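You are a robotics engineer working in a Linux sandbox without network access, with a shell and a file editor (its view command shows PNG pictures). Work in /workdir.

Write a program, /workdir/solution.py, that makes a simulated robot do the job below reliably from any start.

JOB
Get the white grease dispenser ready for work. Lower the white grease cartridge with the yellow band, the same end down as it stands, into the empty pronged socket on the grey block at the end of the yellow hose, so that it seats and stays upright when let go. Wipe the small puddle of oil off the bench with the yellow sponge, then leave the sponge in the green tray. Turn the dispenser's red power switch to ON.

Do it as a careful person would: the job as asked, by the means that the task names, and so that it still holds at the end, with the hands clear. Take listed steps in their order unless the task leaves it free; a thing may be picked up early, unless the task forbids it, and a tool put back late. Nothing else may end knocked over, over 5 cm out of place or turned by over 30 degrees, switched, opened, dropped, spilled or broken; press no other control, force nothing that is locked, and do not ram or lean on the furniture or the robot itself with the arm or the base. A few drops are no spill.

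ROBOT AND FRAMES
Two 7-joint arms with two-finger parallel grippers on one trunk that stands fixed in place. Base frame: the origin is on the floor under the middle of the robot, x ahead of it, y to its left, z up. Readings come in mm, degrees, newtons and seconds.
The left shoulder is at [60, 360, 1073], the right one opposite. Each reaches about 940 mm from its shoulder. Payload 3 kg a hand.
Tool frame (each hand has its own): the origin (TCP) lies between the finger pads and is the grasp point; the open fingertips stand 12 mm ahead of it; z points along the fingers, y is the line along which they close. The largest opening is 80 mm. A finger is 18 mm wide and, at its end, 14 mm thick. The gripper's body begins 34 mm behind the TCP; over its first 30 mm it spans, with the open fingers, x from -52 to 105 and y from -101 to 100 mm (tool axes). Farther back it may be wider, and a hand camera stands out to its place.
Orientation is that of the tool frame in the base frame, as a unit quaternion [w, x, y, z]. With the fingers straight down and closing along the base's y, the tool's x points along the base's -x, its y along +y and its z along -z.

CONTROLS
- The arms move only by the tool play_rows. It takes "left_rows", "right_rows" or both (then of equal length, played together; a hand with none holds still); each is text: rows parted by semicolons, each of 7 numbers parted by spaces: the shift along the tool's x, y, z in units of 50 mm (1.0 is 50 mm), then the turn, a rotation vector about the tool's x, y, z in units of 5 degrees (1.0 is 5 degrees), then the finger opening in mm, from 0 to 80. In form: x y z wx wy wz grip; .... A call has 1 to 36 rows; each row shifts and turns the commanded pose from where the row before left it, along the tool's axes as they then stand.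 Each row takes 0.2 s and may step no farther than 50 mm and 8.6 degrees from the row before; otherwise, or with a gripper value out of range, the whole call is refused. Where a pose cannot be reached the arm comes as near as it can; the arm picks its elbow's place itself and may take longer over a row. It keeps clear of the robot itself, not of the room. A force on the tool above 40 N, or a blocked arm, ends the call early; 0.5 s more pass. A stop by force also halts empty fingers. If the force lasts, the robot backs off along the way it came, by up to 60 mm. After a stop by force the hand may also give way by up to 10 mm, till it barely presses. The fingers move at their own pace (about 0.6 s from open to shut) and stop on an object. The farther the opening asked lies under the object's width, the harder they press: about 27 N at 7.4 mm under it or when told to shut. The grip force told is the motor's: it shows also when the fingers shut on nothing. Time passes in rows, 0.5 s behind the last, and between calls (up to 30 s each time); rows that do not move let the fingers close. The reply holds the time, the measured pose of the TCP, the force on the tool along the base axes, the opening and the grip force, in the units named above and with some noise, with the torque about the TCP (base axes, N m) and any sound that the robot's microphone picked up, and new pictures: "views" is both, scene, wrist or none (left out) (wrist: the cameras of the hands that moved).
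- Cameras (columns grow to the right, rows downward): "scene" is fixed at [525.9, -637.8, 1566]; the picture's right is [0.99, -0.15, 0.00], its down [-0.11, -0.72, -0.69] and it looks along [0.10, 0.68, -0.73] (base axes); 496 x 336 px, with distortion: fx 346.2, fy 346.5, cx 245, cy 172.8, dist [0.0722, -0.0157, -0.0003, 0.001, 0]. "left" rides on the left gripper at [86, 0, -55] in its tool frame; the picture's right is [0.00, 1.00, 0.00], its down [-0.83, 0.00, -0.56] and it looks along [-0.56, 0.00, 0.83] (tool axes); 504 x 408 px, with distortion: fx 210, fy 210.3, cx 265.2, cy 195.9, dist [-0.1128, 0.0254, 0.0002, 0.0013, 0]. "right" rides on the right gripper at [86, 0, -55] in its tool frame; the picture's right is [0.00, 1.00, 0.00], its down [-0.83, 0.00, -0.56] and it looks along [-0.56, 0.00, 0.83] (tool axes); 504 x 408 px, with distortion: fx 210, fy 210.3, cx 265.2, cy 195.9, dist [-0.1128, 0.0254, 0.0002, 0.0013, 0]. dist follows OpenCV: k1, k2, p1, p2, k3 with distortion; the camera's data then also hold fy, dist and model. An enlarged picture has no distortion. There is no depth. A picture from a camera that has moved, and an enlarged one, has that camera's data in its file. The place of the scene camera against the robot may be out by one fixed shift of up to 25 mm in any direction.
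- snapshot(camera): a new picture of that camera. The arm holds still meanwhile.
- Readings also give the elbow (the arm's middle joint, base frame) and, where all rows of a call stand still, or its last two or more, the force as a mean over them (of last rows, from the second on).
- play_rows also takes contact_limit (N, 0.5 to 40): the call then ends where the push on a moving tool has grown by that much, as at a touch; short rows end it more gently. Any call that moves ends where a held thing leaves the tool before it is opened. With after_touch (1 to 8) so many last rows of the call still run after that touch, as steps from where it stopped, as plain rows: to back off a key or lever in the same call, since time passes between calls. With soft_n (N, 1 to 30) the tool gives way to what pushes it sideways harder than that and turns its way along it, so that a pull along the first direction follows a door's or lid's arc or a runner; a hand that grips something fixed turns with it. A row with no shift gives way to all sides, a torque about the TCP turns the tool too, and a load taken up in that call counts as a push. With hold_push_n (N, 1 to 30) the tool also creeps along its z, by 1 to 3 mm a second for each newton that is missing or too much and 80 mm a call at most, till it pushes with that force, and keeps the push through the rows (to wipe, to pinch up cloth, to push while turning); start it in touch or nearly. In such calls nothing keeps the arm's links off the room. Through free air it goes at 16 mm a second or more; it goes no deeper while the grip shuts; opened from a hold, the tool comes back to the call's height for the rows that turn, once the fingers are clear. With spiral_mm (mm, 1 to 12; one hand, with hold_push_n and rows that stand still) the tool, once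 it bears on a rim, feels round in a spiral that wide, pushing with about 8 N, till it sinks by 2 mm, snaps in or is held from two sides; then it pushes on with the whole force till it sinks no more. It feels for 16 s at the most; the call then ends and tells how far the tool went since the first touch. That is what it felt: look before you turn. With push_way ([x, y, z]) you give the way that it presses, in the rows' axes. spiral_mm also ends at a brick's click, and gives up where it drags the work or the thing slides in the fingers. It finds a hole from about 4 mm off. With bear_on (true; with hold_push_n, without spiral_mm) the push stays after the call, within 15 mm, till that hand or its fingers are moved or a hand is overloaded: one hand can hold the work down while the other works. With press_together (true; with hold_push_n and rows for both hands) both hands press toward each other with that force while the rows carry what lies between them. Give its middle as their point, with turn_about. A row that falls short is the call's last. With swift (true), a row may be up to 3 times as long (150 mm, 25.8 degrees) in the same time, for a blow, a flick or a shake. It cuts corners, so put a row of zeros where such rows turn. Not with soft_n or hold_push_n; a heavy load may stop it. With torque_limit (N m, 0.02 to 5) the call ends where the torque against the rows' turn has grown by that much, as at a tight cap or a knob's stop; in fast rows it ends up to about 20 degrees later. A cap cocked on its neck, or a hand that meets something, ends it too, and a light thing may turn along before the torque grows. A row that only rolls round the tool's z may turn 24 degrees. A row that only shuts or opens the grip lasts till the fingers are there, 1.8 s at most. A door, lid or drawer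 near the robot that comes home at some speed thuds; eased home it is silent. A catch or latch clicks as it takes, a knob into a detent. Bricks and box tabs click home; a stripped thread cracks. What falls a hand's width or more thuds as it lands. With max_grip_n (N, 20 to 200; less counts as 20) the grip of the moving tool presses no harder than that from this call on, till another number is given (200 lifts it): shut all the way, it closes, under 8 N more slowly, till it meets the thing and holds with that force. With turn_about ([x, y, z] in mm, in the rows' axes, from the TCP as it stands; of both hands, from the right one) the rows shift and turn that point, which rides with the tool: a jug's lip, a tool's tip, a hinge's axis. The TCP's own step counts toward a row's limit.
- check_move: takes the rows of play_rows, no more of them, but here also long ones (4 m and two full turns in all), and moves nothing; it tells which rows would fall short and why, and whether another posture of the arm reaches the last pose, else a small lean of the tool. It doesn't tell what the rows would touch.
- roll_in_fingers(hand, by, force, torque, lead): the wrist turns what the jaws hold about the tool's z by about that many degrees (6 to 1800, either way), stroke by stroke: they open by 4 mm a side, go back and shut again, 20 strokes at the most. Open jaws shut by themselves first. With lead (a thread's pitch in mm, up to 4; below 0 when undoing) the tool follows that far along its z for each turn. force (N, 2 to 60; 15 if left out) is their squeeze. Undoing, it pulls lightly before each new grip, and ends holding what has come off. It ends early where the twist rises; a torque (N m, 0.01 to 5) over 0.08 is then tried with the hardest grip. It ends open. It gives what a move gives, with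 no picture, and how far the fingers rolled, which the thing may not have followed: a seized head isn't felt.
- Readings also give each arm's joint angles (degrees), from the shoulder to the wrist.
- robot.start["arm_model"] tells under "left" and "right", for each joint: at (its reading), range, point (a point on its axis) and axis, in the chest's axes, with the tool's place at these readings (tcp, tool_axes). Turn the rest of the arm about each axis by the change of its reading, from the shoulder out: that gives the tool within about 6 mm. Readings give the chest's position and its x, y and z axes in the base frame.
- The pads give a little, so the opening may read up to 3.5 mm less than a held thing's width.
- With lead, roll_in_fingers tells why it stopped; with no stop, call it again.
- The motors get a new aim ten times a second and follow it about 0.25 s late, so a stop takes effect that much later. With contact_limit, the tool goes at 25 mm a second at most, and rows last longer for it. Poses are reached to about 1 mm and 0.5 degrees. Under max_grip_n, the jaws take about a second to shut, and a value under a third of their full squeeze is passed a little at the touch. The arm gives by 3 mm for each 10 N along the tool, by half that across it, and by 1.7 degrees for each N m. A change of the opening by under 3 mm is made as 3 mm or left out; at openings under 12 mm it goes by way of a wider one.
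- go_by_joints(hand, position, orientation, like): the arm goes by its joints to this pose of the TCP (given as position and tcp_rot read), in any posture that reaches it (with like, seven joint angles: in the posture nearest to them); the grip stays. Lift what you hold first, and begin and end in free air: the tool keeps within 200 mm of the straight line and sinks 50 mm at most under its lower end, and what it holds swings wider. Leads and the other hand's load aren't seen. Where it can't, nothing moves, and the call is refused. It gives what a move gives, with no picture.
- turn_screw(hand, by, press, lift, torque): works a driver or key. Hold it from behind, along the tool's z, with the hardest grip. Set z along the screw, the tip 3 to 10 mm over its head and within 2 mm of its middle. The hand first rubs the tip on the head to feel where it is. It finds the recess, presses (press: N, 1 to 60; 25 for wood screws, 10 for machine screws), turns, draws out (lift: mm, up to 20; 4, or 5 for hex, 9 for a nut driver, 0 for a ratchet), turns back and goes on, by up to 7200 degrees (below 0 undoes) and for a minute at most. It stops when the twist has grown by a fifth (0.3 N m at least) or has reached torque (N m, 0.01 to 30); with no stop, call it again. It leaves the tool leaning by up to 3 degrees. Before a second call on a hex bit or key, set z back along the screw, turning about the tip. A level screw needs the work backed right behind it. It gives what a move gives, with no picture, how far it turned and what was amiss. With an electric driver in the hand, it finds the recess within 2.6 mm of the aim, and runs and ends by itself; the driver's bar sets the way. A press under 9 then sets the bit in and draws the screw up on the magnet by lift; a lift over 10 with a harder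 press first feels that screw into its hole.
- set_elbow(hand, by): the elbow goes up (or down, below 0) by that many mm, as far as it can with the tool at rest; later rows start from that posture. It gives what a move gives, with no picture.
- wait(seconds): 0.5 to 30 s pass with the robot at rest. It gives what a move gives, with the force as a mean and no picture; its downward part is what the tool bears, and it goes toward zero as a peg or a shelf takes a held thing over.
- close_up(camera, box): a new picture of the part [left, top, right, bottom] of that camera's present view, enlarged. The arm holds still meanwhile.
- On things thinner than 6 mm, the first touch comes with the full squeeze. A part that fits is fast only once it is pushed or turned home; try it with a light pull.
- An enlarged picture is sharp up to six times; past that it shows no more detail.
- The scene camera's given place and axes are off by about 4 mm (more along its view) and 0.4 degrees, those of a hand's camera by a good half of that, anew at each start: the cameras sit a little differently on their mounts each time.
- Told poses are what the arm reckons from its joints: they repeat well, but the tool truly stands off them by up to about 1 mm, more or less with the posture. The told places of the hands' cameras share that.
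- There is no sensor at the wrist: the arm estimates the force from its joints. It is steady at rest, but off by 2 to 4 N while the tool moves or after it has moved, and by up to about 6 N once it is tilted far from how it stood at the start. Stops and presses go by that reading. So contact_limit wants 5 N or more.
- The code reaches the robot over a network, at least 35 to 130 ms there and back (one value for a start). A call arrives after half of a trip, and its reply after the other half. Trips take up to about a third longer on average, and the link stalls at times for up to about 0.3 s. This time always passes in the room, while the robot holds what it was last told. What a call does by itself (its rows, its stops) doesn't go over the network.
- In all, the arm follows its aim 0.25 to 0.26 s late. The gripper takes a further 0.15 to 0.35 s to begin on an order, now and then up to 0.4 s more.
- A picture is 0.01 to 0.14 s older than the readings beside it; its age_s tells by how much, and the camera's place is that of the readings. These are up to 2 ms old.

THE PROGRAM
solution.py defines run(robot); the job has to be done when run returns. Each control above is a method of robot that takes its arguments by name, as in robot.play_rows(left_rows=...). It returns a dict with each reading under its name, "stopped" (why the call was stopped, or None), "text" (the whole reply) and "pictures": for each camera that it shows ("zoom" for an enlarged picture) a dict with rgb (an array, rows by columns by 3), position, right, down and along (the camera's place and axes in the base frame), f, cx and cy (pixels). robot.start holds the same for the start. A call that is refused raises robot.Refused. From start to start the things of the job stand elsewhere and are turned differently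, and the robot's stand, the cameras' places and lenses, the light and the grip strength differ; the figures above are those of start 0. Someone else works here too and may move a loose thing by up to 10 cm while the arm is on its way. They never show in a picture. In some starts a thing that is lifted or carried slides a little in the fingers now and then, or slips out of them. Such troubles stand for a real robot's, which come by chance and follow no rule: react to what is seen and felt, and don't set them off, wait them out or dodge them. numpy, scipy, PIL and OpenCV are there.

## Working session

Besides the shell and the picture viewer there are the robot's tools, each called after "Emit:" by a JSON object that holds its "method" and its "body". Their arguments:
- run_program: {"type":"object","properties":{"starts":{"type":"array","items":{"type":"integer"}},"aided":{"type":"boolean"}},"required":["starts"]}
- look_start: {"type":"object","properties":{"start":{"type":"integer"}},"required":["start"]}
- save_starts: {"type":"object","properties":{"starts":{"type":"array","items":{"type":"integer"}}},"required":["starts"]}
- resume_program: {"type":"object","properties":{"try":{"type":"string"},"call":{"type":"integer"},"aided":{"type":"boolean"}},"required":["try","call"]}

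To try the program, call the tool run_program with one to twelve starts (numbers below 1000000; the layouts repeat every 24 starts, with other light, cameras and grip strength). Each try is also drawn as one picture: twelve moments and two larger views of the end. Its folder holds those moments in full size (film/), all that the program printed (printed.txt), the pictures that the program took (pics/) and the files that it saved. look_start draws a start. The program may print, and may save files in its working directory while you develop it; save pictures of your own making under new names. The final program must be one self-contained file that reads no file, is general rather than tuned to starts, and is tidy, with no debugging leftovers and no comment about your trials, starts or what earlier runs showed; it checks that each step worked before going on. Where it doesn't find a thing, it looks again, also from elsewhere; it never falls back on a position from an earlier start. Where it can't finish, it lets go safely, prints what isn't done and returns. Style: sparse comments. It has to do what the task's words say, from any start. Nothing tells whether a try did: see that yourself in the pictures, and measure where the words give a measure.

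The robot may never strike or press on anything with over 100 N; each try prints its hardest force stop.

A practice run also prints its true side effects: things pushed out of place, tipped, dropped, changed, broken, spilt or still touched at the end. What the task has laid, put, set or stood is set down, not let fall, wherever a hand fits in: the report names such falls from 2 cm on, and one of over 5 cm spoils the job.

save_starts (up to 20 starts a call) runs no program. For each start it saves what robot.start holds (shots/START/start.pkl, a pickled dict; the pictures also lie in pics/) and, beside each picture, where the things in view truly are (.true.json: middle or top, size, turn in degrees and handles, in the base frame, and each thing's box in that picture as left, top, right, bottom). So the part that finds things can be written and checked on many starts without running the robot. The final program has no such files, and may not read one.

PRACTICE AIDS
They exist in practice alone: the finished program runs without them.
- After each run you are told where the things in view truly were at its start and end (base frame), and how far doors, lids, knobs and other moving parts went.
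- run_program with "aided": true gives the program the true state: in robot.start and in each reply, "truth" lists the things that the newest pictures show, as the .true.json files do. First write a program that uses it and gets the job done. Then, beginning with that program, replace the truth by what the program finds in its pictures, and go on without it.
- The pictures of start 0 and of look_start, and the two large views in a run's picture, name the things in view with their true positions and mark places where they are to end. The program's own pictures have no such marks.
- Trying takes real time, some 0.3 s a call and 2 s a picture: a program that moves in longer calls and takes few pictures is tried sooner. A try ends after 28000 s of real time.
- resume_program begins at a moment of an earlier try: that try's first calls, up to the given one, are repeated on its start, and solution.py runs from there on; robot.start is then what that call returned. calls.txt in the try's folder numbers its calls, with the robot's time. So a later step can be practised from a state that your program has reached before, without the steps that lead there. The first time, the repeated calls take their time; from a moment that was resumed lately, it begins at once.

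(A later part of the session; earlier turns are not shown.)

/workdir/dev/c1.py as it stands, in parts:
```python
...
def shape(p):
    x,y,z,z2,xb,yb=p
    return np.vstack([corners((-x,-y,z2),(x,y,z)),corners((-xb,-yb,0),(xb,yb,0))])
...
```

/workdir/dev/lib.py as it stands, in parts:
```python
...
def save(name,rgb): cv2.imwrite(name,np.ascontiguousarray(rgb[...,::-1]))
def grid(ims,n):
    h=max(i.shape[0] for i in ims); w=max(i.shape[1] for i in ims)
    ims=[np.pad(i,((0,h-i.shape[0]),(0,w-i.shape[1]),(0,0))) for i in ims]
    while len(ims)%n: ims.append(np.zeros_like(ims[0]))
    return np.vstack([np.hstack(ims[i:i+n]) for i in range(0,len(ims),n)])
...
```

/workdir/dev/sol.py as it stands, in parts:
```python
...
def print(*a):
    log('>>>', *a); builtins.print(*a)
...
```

View /tmp/v.png

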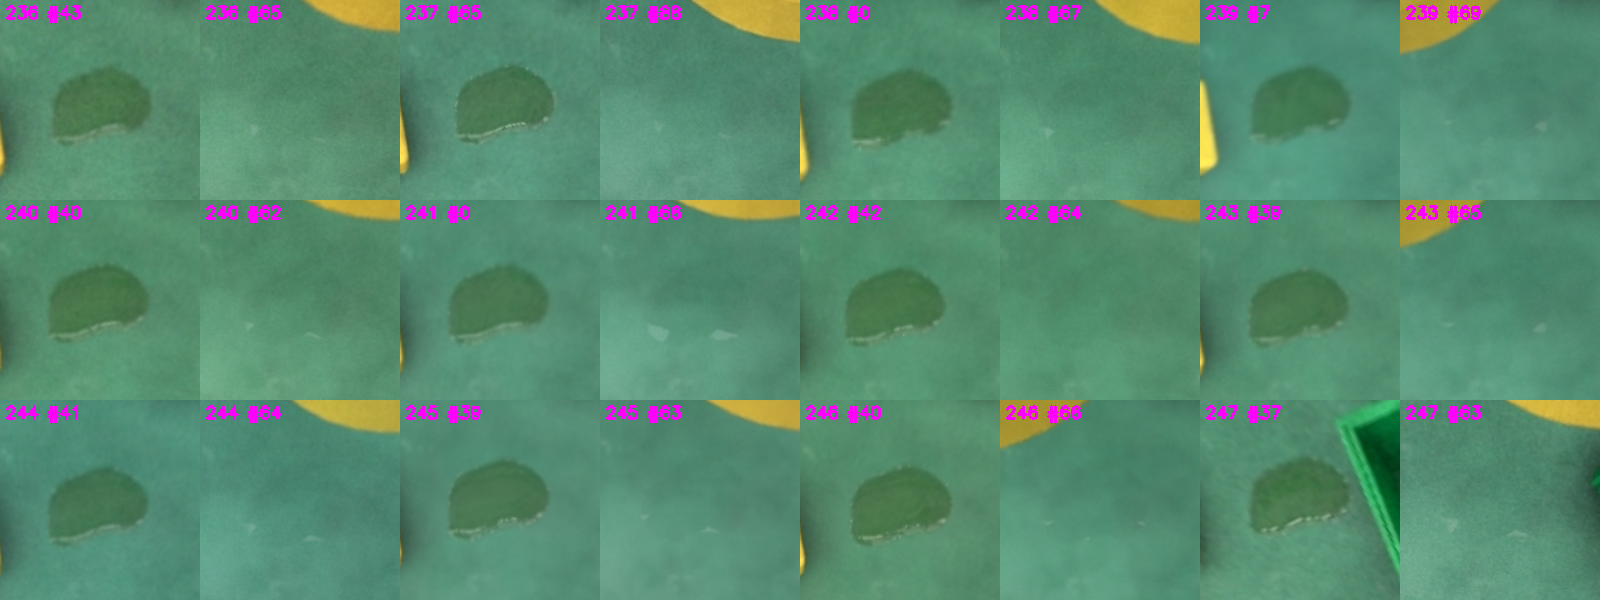

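Emit:
{"method": "run_program", "body": {"starts": [248,249,250,251,252,253,254,255,256,257,258,259]}}

```text
start 248: the program ran to its end; ended at 160 s after 98 calls; force stops 0; side effects: none; picture: runs/036_start248/film.png
truly, at the start (base frame, mm): grease cartridge middle [874.0, 185.0, 882.0], turned 99.0 degrees; cartridge socket top [890.0, 65.0, 860.0], turned -90.0 degrees; sponge middle [670.0, 180.0, 835.0]; parts tray middle [674.0, -117.0, 845.0], turned 176.0 degrees; grease dispenser power switch middle [795.0, -256.0, 905.0], turned to 0.0 degrees (shut 0.0, open 90.0); grease dispenser dose button middle [801.0, -344.0, 905.0], slid to -0.0 (shut 0.0, open 2.0); grease dispenser grease nozzle middle [890.0, -80.0, 1025.0], slid to -0.0 (shut 0.0, open 77.0); crimped cable lead middle [670.0, 718.0, 827.0], turned -90.0 degrees; coil bench right drawer middle [709.0, -220.0, 721.0], slid to 0.0 (shut 0.0, open 336.0)
truly, at the end (base frame, mm): grease cartridge middle [890.0, 65.0, 922.0], turned 78.0 degrees; cartridge socket top [890.0, 65.0, 860.0], turned -90.0 degrees; sponge middle [673.0, -114.0, 840.0]; parts tray middle [674.0, -117.0, 845.0], turned 176.0 degrees; grease dispenser power switch middle [795.0, -256.0, 905.0], turned to 90.0 degrees (shut 0.0, open 90.0)
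truly, parts that move: grease dispenser power switch turns from 0 (shut) to 90 (open) degrees: 0 at the start, 0 to 90 on the way, 90 at the end; grease dispenser dose button slides from 0 (shut) to 2 (open) mm: -0 at the start, -0 to -0 on the way, -0 at the end; grease dispenser grease nozzle slides from 0 (shut) to 77 (open) mm: -0 at the start, -0 to -0 on the way, -0 at the end; coil bench right drawer slides from 0 (shut) to 336 (open) mm: 0 at the start, 0 to 0 on the way, 0 at the end; solder pot power switch turns from 0 (shut) to 90 (open) degrees: 0 at the start, 0 to 0 on the way, 0 at the end
Done.

start 249: the program ran to its end; ended at 192 s after 111 calls; force stops 0; side effects: none; picture: runs/036_start249/film.png
truly, at the start (base frame, mm): grease cartridge middle [864.0, 262.0, 882.0], turned -179.0 degrees; cartridge socket top [890.0, 65.0, 860.0], turned -90.0 degrees; sponge middle [670.0, 180.0, 835.0]; parts tray middle [674.0, -246.0, 845.0], turned 46.0 degrees; grease dispenser power switch middle [795.0, -256.0, 905.0], turned to 0.0 degrees (shut 0.0, open 90.0); grease dispenser dose button middle [801.0, -344.0, 905.0], slid to -0.0 (shut 0.0, open 2.0); grease dispenser grease nozzle middle [890.0, -80.0, 1025.0], slid to -0.0 (shut 0.0, open 77.0); solder pot power switch middle [795.0, 470.0, 905.0], turned to 0.0 degrees (shut 0.0, open 90.0); coil bench right drawer middle [709.0, -220.0, 721.0], slid to 0.0 (shut 0.0, open 336.0)
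truly, at the end (base frame, mm): grease cartridge middle [889.0, 65.0, 922.0], turned 130.0 degrees; cartridge socket top [890.0, 65.0, 860.0], turned -90.0 degrees; sponge middle [678.0, -250.0, 840.0]; parts tray middle [674.0, -246.0, 845.0], turned 46.0 degrees; grease dispenser power switch middle [795.0, -256.0, 905.0], turned to 90.0 degrees (shut 0.0, open 90.0)
truly, parts that move: grease dispenser power switch turns from 0 (shut) to 90 (open) degrees: 0 at the start, 0 to 90 on the way, 90 at the end; grease dispenser dose button slides from 0 (shut) to 2 (open) mm: -0 at the start, -0 to -0 on the way, -0 at the end; grease dispenser grease nozzle slides from 0 (shut) to 77 (open) mm: -0 at the start, -0 to -0 on the way, -0 at the end; solder pot power switch turns from 0 (shut) to 90 (open) degrees: 0 at the start, 0 to 0 on the way, 0 at the end; coil bench right drawer slides from 0 (shut) to 336 (open) mm: 0 at the start, 0 to 0 on the way, 0 at the end; staking press left button slides from 0 (shut) to 2 (open) mm: -0 at the start, -0 to -0 on the way, -0 at the end
Done.

start 250: the program ran to its end; ended at 191 s after 115 calls; force stops 0; side effects: none; picture: runs/036_start250/film.png
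truly, at the start (base frame, mm): grease cartridge middle [773.0, 388.0, 882.0], turned -125.0 degrees; cartridge socket top [890.0, 115.0, 860.0], turned -90.0 degrees; sponge middle [670.0, 230.0, 835.0]; parts tray middle [655.0, -286.0, 845.0], turned 14.0 degrees; grease dispenser power switch middle [795.0, -206.0, 905.0], turned to 0.0 degrees (shut 0.0, open 90.0); grease dispenser dose button middle [801.0, -294.0, 905.0], slid to -0.0 (shut 0.0, open 2.0); grease dispenser grease nozzle middle [890.0, -30.0, 1025.0], slid to -0.0 (shut 0.0, open 77.0); staking press left button middle [781.0, -650.0, 925.0], slid to -0.0 (shut 0.0, open 2.0)
truly, at the end (base frame, mm): grease cartridge middle [888.0, 116.0, 922.0], turned -165.0 degrees; cartridge socket top [890.0, 115.0, 860.0], turned -90.0 degrees; sponge middle [657.0, -283.0, 840.0]; parts tray middle [655.0, -286.0, 845.0], turned 14.0 degrees; grease dispenser power switch middle [795.0, -206.0, 905.0], turned to 90.0 degrees (shut 0.0, open 90.0)
truly, parts that move: grease dispenser power switch turns from 0 (shut) to 90 (open) degrees: 0 at the start, 0 to 90 on the way, 90 at the end; grease dispenser dose button slides from 0 (shut) to 2 (open) mm: -0 at the start, -0 to -0 on the way, -0 at the end; grease dispenser grease nozzle slides from 0 (shut) to 77 (open) mm: -0 at the start, -0 to -0 on the way, -0 at the end; staking press left button slides from 0 (shut) to 2 (open) mm: -0 at the start, -0 to -0 on the way, -0 at the end; solder pot power switch turns from 0 (shut) to 90 (open) degrees: 0 at the start, 0 to 0 on the way, 0 at the end; coil bench right drawer slides from 0 (shut) to 336 (open) mm: 0 at the start, 0 to 0 on the way, 0 at the end
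Done.

start 251: the program ran to its end; ended at 188 s after 111 calls; force stops 0; side effects: none; picture: runs/036_start251/film.png
truly, at the start (base frame, mm): grease cartridge middle [738.0, 247.0, 882.0], turned 42.0 degrees; cartridge socket top [890.0, 65.0, 860.0], turned -90.0 degrees; sponge middle [670.0, 180.0, 835.0]; parts tray middle [685.0, -228.0, 845.0], turned -105.0 degrees; grease dispenser power switch middle [795.0, -256.0, 905.0], turned to 0.0 degrees (shut 0.0, open 90.0); grease dispenser dose button middle [801.0, -344.0, 905.0], slid to -0.0 (shut 0.0, open 2.0); grease dispenser grease nozzle middle [890.0, -80.0, 1025.0], slid to -0.0 (shut 0.0, open 77.0); coil bench right drawer middle [709.0, -220.0, 721.0], slid to 0.0 (shut 0.0, open 336.0)
truly, at the end (base frame, mm): grease cartridge middle [889.0, 67.0, 922.0], turned 22.0 degrees; cartridge socket top [890.0, 65.0, 860.0], turned -90.0 degrees; sponge middle [685.0, -230.0, 840.0]; parts tray middle [685.0, -228.0, 845.0], turned -105.0 degrees; grease dispenser power switch middle [795.0, -256.0, 905.0], turned to 90.0 degrees (shut 0.0, open 90.0)
truly, parts that move: grease dispenser power switch turns from 0 (shut) to 90 (open) degrees: 0 at the start, 0 to 90 on the way, 90 at the end; grease dispenser dose button slides from 0 (shut) to 2 (open) mm: -0 at the start, -0 to -0 on the way, -0 at the end; grease dispenser grease nozzle slides from 0 (shut) to 77 (open) mm: -0 at the start, -0 to -0 on the way, -0 at the end; coil bench right drawer slides from 0 (shut) to 336 (open) mm: 0 at the start, 0 to 0 on the way, 0 at the end; solder pot power switch turns from 0 (shut) to 90 (open) degrees: 0 at the start, 0 to 0 on the way, 0 at the end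; staking press left button slides from 0 (shut) to 2 (open) mm: -0 at the start, -0 to -0 on the way, -0 at the end
Done.

start 252: the program ran to its end; ended at 193 s after 110 calls; force stops 0; side effects: none; picture: runs/036_start252/film.png
truly, at the start (base frame, mm): grease cartridge middle [732.0, 168.0, 882.0], turned -89.0 degrees; cartridge socket top [890.0, 65.0, 860.0], turned -90.0 degrees; sponge middle [670.0, 180.0, 835.0]; parts tray middle [689.0, -321.0, 845.0], turned -9.0 degrees; grease dispenser power switch middle [795.0, -256.0, 905.0], turned to 0.0 degrees (shut 0.0, open 90.0); solder pot power switch middle [795.0, 470.0, 905.0], turned to 0.0 degrees (shut 0.0, open 90.0); grease dispenser dose button middle [801.0, -344.0, 905.0], slid to -0.0 (shut 0.0, open 2.0); grease dispenser grease nozzle middle [890.0, -80.0, 1025.0], slid to -0.0 (shut 0.0, open 77.0)
truly, at the end (base frame, mm): grease cartridge middle [889.0, 67.0, 922.0], turned -99.0 degrees; cartridge socket top [890.0, 65.0, 860.0], turned -90.0 degrees; sponge middle [686.0, -323.0, 840.0]; parts tray middle [689.0, -321.0, 845.0], turned -9.0 degrees; grease dispenser power switch middle [795.0, -256.0, 905.0], turned to 90.0 degrees (shut 0.0, open 90.0)
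truly, parts that move: grease dispenser power switch turns from 0 (shut) to 90 (open) degrees: 0 at the start, 0 to 90 on the way, 90 at the end; solder pot power switch turns from 0 (shut) to 90 (open) degrees: 0 at the start, 0 to 0 on the way, 0 at the end; grease dispenser dose button slides from 0 (shut) to 2 (open) mm: -0 at the start, -0 to -0 on the way, -0 at the end; grease dispenser grease nozzle slides from 0 (shut) to 77 (open) mm: -0 at the start, -0 to -0 on the way, -0 at the end; coil bench right drawer slides from 0 (shut) to 336 (open) mm: 0 at the start, 0 to 0 on the way, 0 at the end; staking press left button slides from 0 (shut) to 2 (open) mm: -0 at the start, -0 to -0 on the way, -0 at the end
Done.

start 253: the program ran to its end; ended at 181 s after 112 calls; force stops 0; side effects: none; picture: runs/036_start253/film.png
truly, at the start (base frame, mm): grease cartridge middle [780.0, 181.0, 882.0], turned -157.0 degrees; cartridge socket top [840.0, 15.0, 860.0], turned -90.0 degrees; sponge middle [620.0, 130.0, 835.0]; parts tray middle [596.0, -271.0, 845.0], turned -174.0 degrees; grease dispenser power switch middle [745.0, -306.0, 905.0], turned to 0.0 degrees (shut 0.0, open 90.0); grease dispenser dose button middle [751.0, -394.0, 905.0], slid to -0.0 (shut 0.0, open 2.0); grease dispenser grease nozzle middle [840.0, -130.0, 1025.0], slid to -0.0 (shut 0.0, open 77.0); solder pot power switch middle [745.0, 420.0, 905.0], turned to 0.0 degrees (shut 0.0, open 90.0); coil bench right drawer middle [659.0, -270.0, 721.0], slid to 0.0 (shut 0.0, open 336.0)
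truly, at the end (base frame, mm): grease cartridge middle [839.0, 15.0, 922.0], turned -177.0 degrees; cartridge socket top [840.0, 15.0, 860.0], turned -90.0 degrees; sponge middle [593.0, -270.0, 840.0]; parts tray middle [596.0, -271.0, 845.0], turned -174.0 degrees; grease dispenser power switch middle [745.0, -306.0, 905.0], turned to 90.0 degrees (shut 0.0, open 90.0); solder pot power switch middle [745.0, 420.0, 905.0], turned to 0.0 degrees (shut 0.0, open 90.0); grease dispenser dose button middle [751.0, -394.0, 905.0], slid to -0.0 (shut 0.0, open 2.0)
truly, parts that move: grease dispenser power switch turns from 0 (shut) to 90 (open) degrees: 0 at the start, 0 to 90 on the way, 90 at the end; grease dispenser dose button slides from 0 (shut) to 2 (open) mm: -0 at the start, -0 to -0 on the way, -0 at the end; grease dispenser grease nozzle slides from 0 (shut) to 77 (open) mm: -0 at the start, -0 to -0 on the way, -0 at the end; solder pot power switch turns from 0 (shut) to 90 (open) degrees: 0 at the start, 0 to 0 on the way, 0 at the end; coil bench right drawer slides from 0 (shut) to 336 (open) mm: 0 at the start, 0 to 0 on the way, 0 at the end; staking press left button slides from 0 (shut) to 2 (open) mm: -0 at the start, -0 to -0 on the way, -0 at the end
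Done.

start 254: the program ran to its end; ended at 167 s after 95 calls; force stops 0; side effects: none; picture: runs/036_start254/film.png
truly, at the start (base frame, mm): grease cartridge middle [375.0, 785.0, 882.0], turned -49.0 degrees; cartridge socket top [583.0, 605.0, 860.0], turned -45.0 degrees; sponge middle [347.0, 530.0, 835.0]; parts tray middle [624.0, 255.0, 845.0], turned 87.0 degrees; grease dispenser power switch middle [743.0, 310.0, 905.0], turned to 0.0 degrees (shut 0.0, open 90.0); grease dispenser grease nozzle middle [686.0, 502.0, 1025.0], slid to -0.0 (shut 0.0, open 77.0); solder pot power switch middle [230.0, 824.0, 905.0], turned to 0.0 degrees (shut 0.0, open 90.0)
truly, at the end (base frame, mm): grease cartridge middle [581.0, 604.0, 922.0], turned -170.0 degrees; cartridge socket top [583.0, 605.0, 860.0], turned -45.0 degrees; sponge middle [624.0, 255.0, 840.0]; parts tray middle [624.0, 255.0, 845.0], turned 87.0 degrees; grease dispenser power switch middle [743.0, 310.0, 905.0], turned to 90.0 degrees (shut 0.0, open 90.0); grease dispenser grease nozzle middle [686.0, 502.0, 1025.0], slid to -0.0 (shut 0.0, open 77.0)
truly, parts that move: grease dispenser power switch turns from 0 (shut) to 90 (open) degrees: 0 at the start, 0 to 90 on the way, 90 at the end; grease dispenser grease nozzle slides from 0 (shut) to 77 (open) mm: -0 at the start, -0 to -0 on the way, -0 at the end; solder pot power switch turns from 0 (shut) to 90 (open) degrees: 0 at the start, 0 to 0 on the way, 0 at the end; coil bench right drawer slides from 0 (shut) to 336 (open) mm: 0 at the start, 0 to 0 on the way, 0 at the end; grease dispenser dose button slides from 0 (shut) to 2 (open) mm: -0 at the start, -0 to -0 on the way, -0 at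 the end; staking press left button slides from 0 (shut) to 2 (open) mm: -0 at the start, -0 to -0 on the way, -0 at the end
Done.

start 255: the program ran to its end; ended at 161 s after 97 calls; force stops 0; side effects: none; picture: runs/036_start255/film.png
truly, at the start (base frame, mm): grease cartridge middle [737.0, 282.0, 882.0], turned -106.0 degrees; cartridge socket top [890.0, 65.0, 860.0], turned -90.0 degrees; sponge middle [670.0, 180.0, 835.0]; parts tray middle [634.0, -157.0, 845.0], turned 90.0 degrees; grease dispenser power switch middle [795.0, -256.0, 905.0], turned to 0.0 degrees (shut 0.0, open 90.0); grease dispenser dose button middle [801.0, -344.0, 905.0], slid to -0.0 (shut 0.0, open 2.0); solder pot power switch middle [795.0, 470.0, 905.0], turned to 0.0 degrees (shut 0.0, open 90.0); grease dispenser grease nozzle middle [890.0, -80.0, 1025.0], slid to -0.0 (shut 0.0, open 77.0); coil bench right drawer middle [709.0, -220.0, 721.0], slid to 0.0 (shut 0.0, open 336.0)
truly, at the end (base frame, mm): grease cartridge middle [890.0, 66.0, 922.0], turned -127.0 degrees; cartridge socket top [890.0, 65.0, 860.0], turned -90.0 degrees; sponge middle [636.0, -159.0, 840.0]; parts tray middle [634.0, -157.0, 845.0], turned 90.0 degrees; grease dispenser power switch middle [795.0, -256.0, 905.0], turned to 90.0 degrees (shut 0.0, open 90.0)
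truly, parts that move: grease dispenser power switch turns from 0 (shut) to 90 (open) degrees: 0 at the start, 0 to 90 on the way, 90 at the end; grease dispenser dose button slides from 0 (shut) to 2 (open) mm: -0 at the start, -0 to -0 on the way, -0 at the end; solder pot power switch turns from 0 (shut) to 90 (open) degrees: 0 at the start, 0 to 0 on the way, 0 at the end; grease dispenser grease nozzle slides from 0 (shut) to 77 (open) mm: -0 at the start, -0 to -0 on the way, -0 at the end; coil bench right drawer slides from 0 (shut) to 336 (open) mm: 0 at the start, 0 to 0 on the way, 0 at the end; staking press left button slides from 0 (shut) to 2 (open) mm: -0 at the start, -0 to -0 on the way, -0 at the end
Done.

start 256: the program ran to its end; ended at 196 s after 112 calls; force stops 0; side effects: none; picture: runs/036_start256/film.png
truly, at the start (base frame, mm): grease cartridge middle [913.0, 270.0, 882.0], turned -5.0 degrees; cartridge socket top [940.0, 115.0, 860.0], turned -90.0 degrees; sponge middle [720.0, 230.0, 835.0]; parts tray middle [753.0, -268.0, 845.0], turned -81.0 degrees; grease dispenser power switch middle [845.0, -206.0, 905.0], turned to 0.0 degrees (shut 0.0, open 90.0); grease dispenser dose button middle [851.0, -294.0, 905.0], slid to -0.0 (shut 0.0, open 2.0); crimped cable lead middle [720.0, 768.0, 827.0], turned -90.0 degrees; grease dispenser grease nozzle middle [940.0, -30.0, 1025.0], slid to -0.0 (shut 0.0, open 77.0); coil bench right drawer middle [759.0, -170.0, 721.0], slid to 0.0 (shut 0.0, open 336.0)
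truly, at the end (base frame, mm): grease cartridge middle [941.0, 115.0, 922.0], turned -15.0 degrees; cartridge socket top [940.0, 115.0, 860.0], turned -90.0 degrees; sponge middle [752.0, -268.0, 840.0]; parts tray middle [753.0, -268.0, 845.0], turned -81.0 degrees; grease dispenser power switch middle [845.0, -206.0, 905.0], turned to 90.0 degrees (shut 0.0, open 90.0)
truly, parts that move: grease dispenser power switch turns from 0 (shut) to 90 (open) degrees: 0 at the start, 0 to 90 on the way, 90 at the end; grease dispenser dose button slides from 0 (shut) to 2 (open) mm: -0 at the start, -0 to -0 on the way, -0 at the end; grease dispenser grease nozzle slides from 0 (shut) to 77 (open) mm: -0 at the start, -0 to -0 on the way, -0 at the end; coil bench right drawer slides from 0 (shut) to 336 (open) mm: 0 at the start, 0 to 0 on the way, 0 at the end; solder pot power switch turns from 0 (shut) to 90 (open) degrees: 0 at the start, 0 to 0 on the way, 0 at the end; staking press left button slides from 0 (shut) to 2 (open) mm: -0 at the start, -0 to -0 on the way, -0 at the end
Done.

start 257: the program ran to its end; ended at 201 s after 112 calls; force stops 0; side effects: none; picture: runs/036_start257/film.png
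truly, at the start (base frame, mm): grease cartridge middle [716.0, 277.0, 882.0], turned 25.0 degrees; cartridge socket top [890.0, 65.0, 860.0], turned -90.0 degrees; sponge middle [670.0, 180.0, 835.0]; parts tray middle [681.0, -204.0, 845.0], turned 35.0 degrees; grease dispenser power switch middle [795.0, -256.0, 905.0], turned to 0.0 degrees (shut 0.0, open 90.0); grease dispenser dose button middle [801.0, -344.0, 905.0], slid to -0.0 (shut 0.0, open 2.0); grease dispenser grease nozzle middle [890.0, -80.0, 1025.0], slid to -0.0 (shut 0.0, open 77.0); solder pot power switch middle [795.0, 470.0, 905.0], turned to 0.0 degrees (shut 0.0, open 90.0); coil bench right drawer middle [709.0, -220.0, 721.0], slid to 0.0 (shut 0.0, open 336.0)
truly, at the end (base frame, mm): grease cartridge middle [889.0, 66.0, 922.0], turned 5.0 degrees; cartridge socket top [890.0, 65.0, 860.0], turned -90.0 degrees; sponge middle [682.0, -203.0, 840.0]; parts tray middle [681.0, -204.0, 845.0], turned 35.0 degrees; grease dispenser power switch middle [795.0, -256.0, 905.0], turned to 90.0 degrees (shut 0.0, open 90.0)
truly, parts that move: grease dispenser power switch turns from 0 (shut) to 90 (open) degrees: 0 at the start, 0 to 90 on the way, 90 at the end; grease dispenser dose button slides from 0 (shut) to 2 (open) mm: -0 at the start, -0 to -0 on the way, -0 at the end; grease dispenser grease nozzle slides from 0 (shut) to 77 (open) mm: -0 at the start, -0 to -0 on the way, -0 at the end; solder pot power switch turns from 0 (shut) to 90 (open) degrees: 0 at the start, 0 to 0 on the way, 0 at the end; coil bench right drawer slides from 0 (shut) to 336 (open) mm: 0 at the start, 0 to 0 on the way, 0 at the end; staking press left button slides from 0 (shut) to 2 (open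) mm: -0 at the start, -0 to -0 on the way, -0 at the end
Done.

start 258: the program ran to its end; ended at 169 s after 97 calls; force stops 0; side effects: none; picture: runs/036_start258/film.png
truly, at the start (base frame, mm): grease cartridge middle [758.0, 367.0, 882.0], turned -122.0 degrees; cartridge socket top [890.0, 115.0, 860.0], turned -90.0 degrees; sponge middle [670.0, 230.0, 835.0]; parts tray middle [666.0, -154.0, 845.0], turned 119.0 degrees; grease dispenser power switch middle [795.0, -206.0, 905.0], turned to 0.0 degrees (shut 0.0, open 90.0); grease dispenser dose button middle [801.0, -294.0, 905.0], slid to -0.0 (shut 0.0, open 2.0); grease dispenser grease nozzle middle [890.0, -30.0, 1025.0], slid to -0.0 (shut 0.0, open 77.0); solder pot power switch middle [795.0, 520.0, 905.0], turned to 0.0 degrees (shut 0.0, open 90.0)
truly, at the end (base frame, mm): grease cartridge middle [891.0, 116.0, 922.0], turned -153.0 degrees; cartridge socket top [890.0, 115.0, 860.0], turned -90.0 degrees; sponge middle [662.0, -157.0, 840.0]; parts tray middle [666.0, -154.0, 845.0], turned 119.0 degrees; grease dispenser power switch middle [795.0, -206.0, 905.0], turned to 90.0 degrees (shut 0.0, open 90.0)
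truly, parts that move: grease dispenser power switch turns from 0 (shut) to 90 (open) degrees: 0 at the start, 0 to 90 on the way, 90 at the end; grease dispenser dose button slides from 0 (shut) to 2 (open) mm: -0 at the start, -0 to -0 on the way, -0 at the end; grease dispenser grease nozzle slides from 0 (shut) to 77 (open) mm: -0 at the start, -0 to -0 on the way, -0 at the end; solder pot power switch turns from 0 (shut) to 90 (open) degrees: 0 at the start, 0 to 0 on the way, 0 at the end; coil bench right drawer slides from 0 (shut) to 336 (open) mm: 0 at the start, 0 to 0 on the way, 0 at the end; staking press left button slides from 0 (shut) to 2 (open) mm: -0 at the start, -0 to -0 on the way, -0 at the end
Done.

start 259: the program ran to its end; ended at 227 s after 130 calls; force stops 0; side effects: none; picture: runs/036_start259/film.png
truly, at the start (base frame, mm): grease cartridge middle [718.0, 289.0, 882.0], turned 75.0 degrees; cartridge socket top [890.0, 15.0, 860.0], turned -90.0 degrees; sponge middle [670.0, 130.0, 835.0]; parts tray middle [652.0, -272.0, 845.0], turned -64.0 degrees; grease dispenser power switch middle [795.0, -306.0, 905.0], turned to 0.0 degrees (shut 0.0, open 90.0); grease dispenser dose button middle [801.0, -394.0, 905.0], slid to -0.0 (shut 0.0, open 2.0); grease dispenser grease nozzle middle [890.0, -130.0, 1025.0], slid to -0.0 (shut 0.0, open 77.0); coil bench right drawer middle [709.0, -270.0, 721.0], slid to 0.0 (shut 0.0, open 336.0)
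truly, at the end (base frame, mm): grease cartridge middle [889.0, 15.0, 922.0], turned -82.0 degrees; cartridge socket top [890.0, 15.0, 860.0], turned -90.0 degrees; sponge middle [652.0, -276.0, 840.0]; parts tray middle [652.0, -272.0, 845.0], turned -64.0 degrees; grease dispenser power switch middle [795.0, -306.0, 905.0], turned to 88.9 degrees (shut 0.0, open 90.0)
truly, parts that move: grease dispenser power switch turns from 0 (shut) to 90 (open) degrees: 0 at the start, 0 to 88.9 on the way, 88.9 at the end; grease dispenser dose button slides from 0 (shut) to 2 (open) mm: -0 at the start, -0 to -0 on the way, -0 at the end; grease dispenser grease nozzle slides from 0 (shut) to 77 (open) mm: -0 at the start, -0 to -0 on the way, -0 at the end; coil bench right drawer slides from 0 (shut) to 336 (open) mm: 0 at the start, 0 to 0 on the way, 0 at the end; solder pot power switch turns from 0 (shut) to 90 (open) degrees: 0 at the start, 0 to 0 on the way, 0 at the end; staking press left button slides from 0 (shut) to 2 (open) mm: -0 at the start, -0 to -0 on the way, -0 at the end
seat_cartridge: the cartridge slipped out of the fingers
seat_cartridge: the cartridge slipped out of the fingers
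Done.
```

```bash
cd /workdir/dev; python3 oilv.py 036; ls ../runs/035_start241/film; cat ../runs/036_start259/printed.txt; md5sum ../solution.py ../runs/036_start259/solution.py ../runs/035_start236/solution.py; grep -nE 'open\(|pickle|truth|log\(' ../solution.py | grep -v np.log
```

```text
00_0s.png
01_8s.png
02_27s.png
03_37s.png
04_51s.png
05_63s.png
06_88s.png
07_102s.png
08_115s.png
09_130s.png
10_154s.png
11_167s.png
seat_cartridge: the cartridge slipped out of the fingers
seat_cartridge: the cartridge slipped out of the fingers
Done.
9dc3393db34499417822d2ec2c581627  ../solution.py
9dc3393db34499417822d2ec2c581627  ../runs/036_start259/solution.py
9dc3393db34499417822d2ec2c581627  ../runs/035_start236/solution.py
```

View /tmp/v.png

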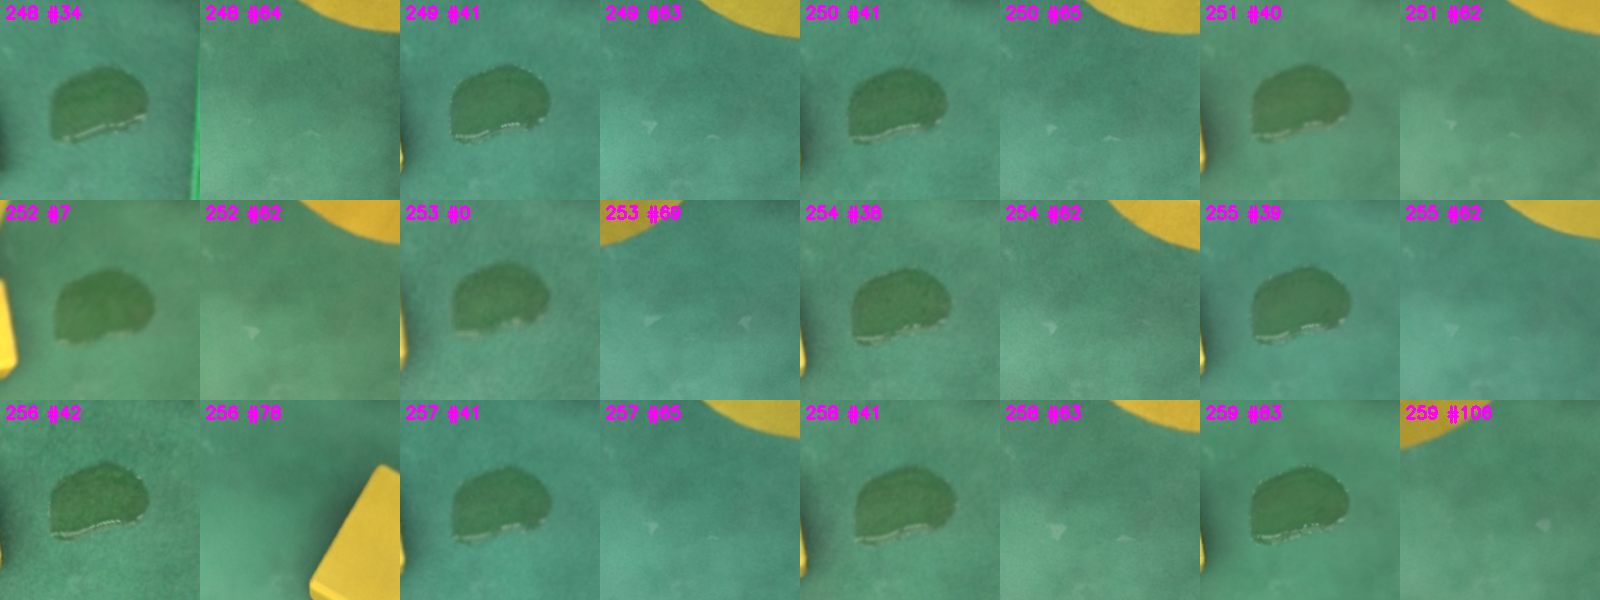

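View /workdir/runs/036_start259/film.png

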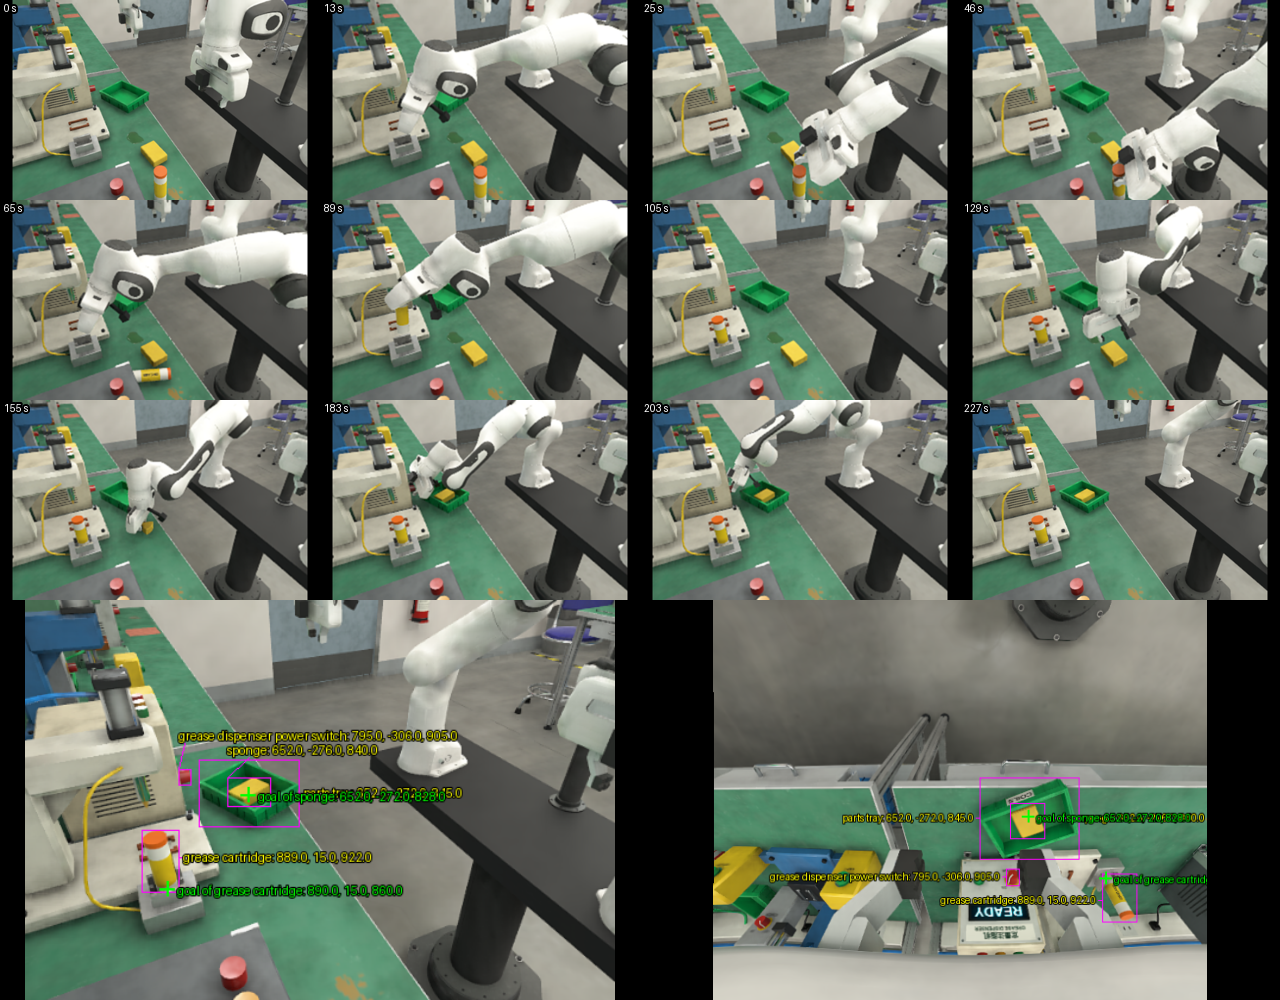

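View /workdir/runs/035_start241/film.png

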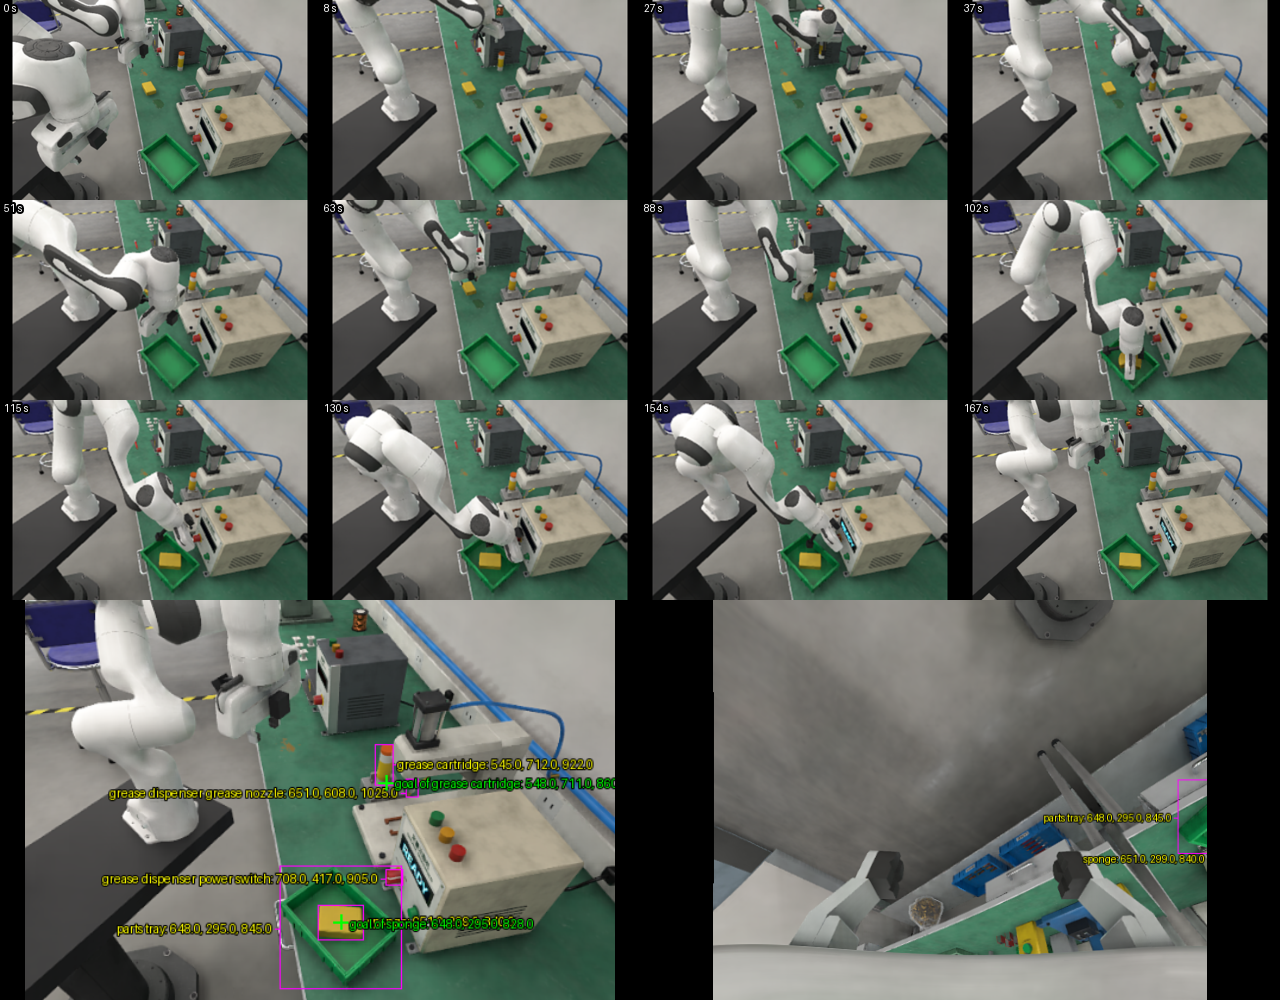

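```bash
cd /workdir/dev; python3 oilv.py 034; python3 - <<'E'
import cv2,glob,numpy as np
from lib import *
a=cv2.imread('/tmp/v.png')[...,::-1]
fs=[f for f in sorted(glob.glob('/workdir/runs/036_start256/pics/*_left.png')) if 38<=int(f.split('/')[-1][:3])<=70]
print([f.split('/')[-1] for f in fs])
b=grid([cv2.imread(f)[...,::-1] for f in (fs[0],fs[-1])]+[cv2.imread(sorted(glob.glob('/workdir/runs/036_start256/film/*.png'))[-1])[...,::-1]],3)
w=max(a.shape[1],b.shape[1]); save('/tmp/v.png',np.vstack([np.pad(x,((0,0),(0,w-x.shape[1]),(0,0))) for x in (a,b)]))
E
```

```text
['042_left.png', '045_left.png', '048_left.png', '051_left.png', '064_left.png']
```

View /tmp/v.png

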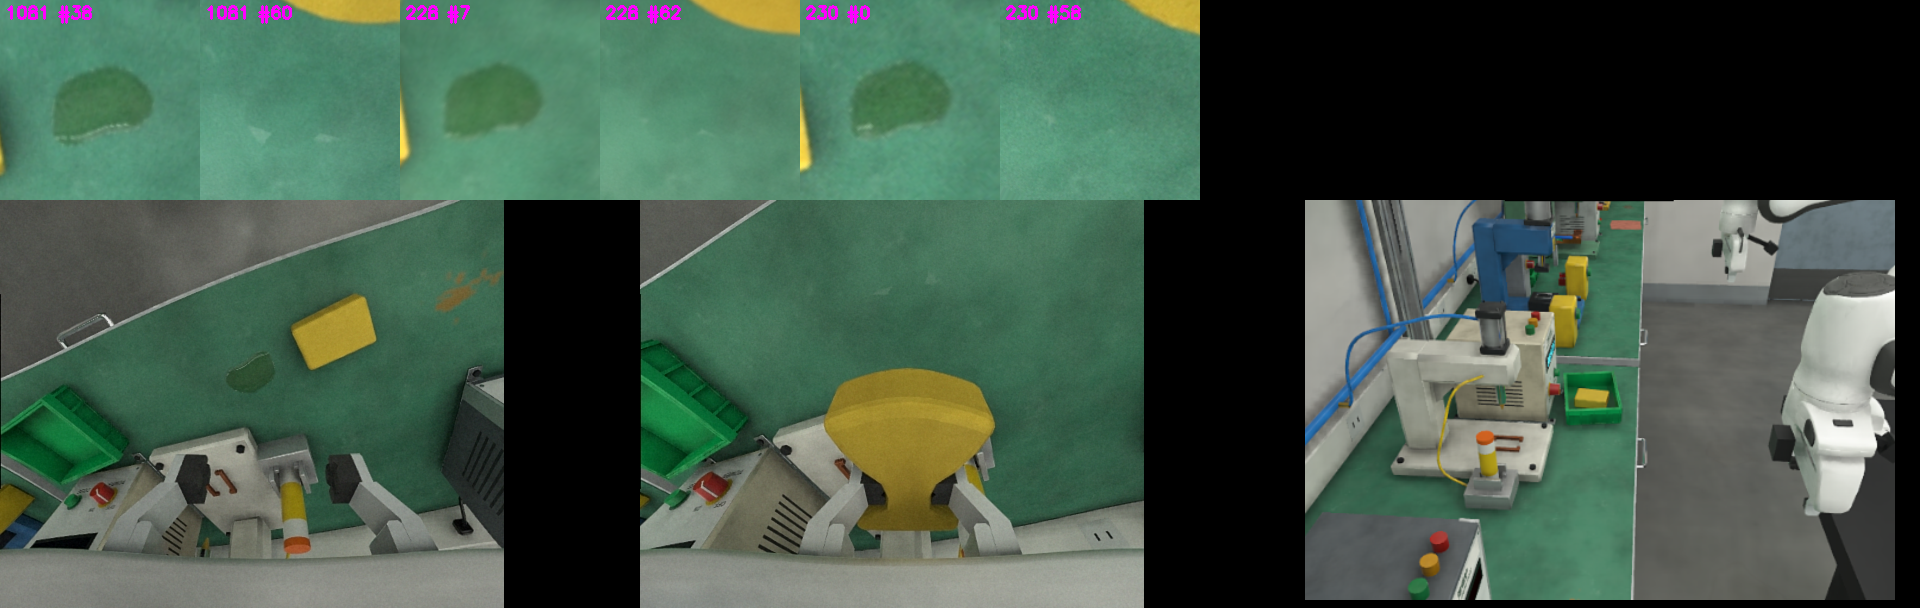

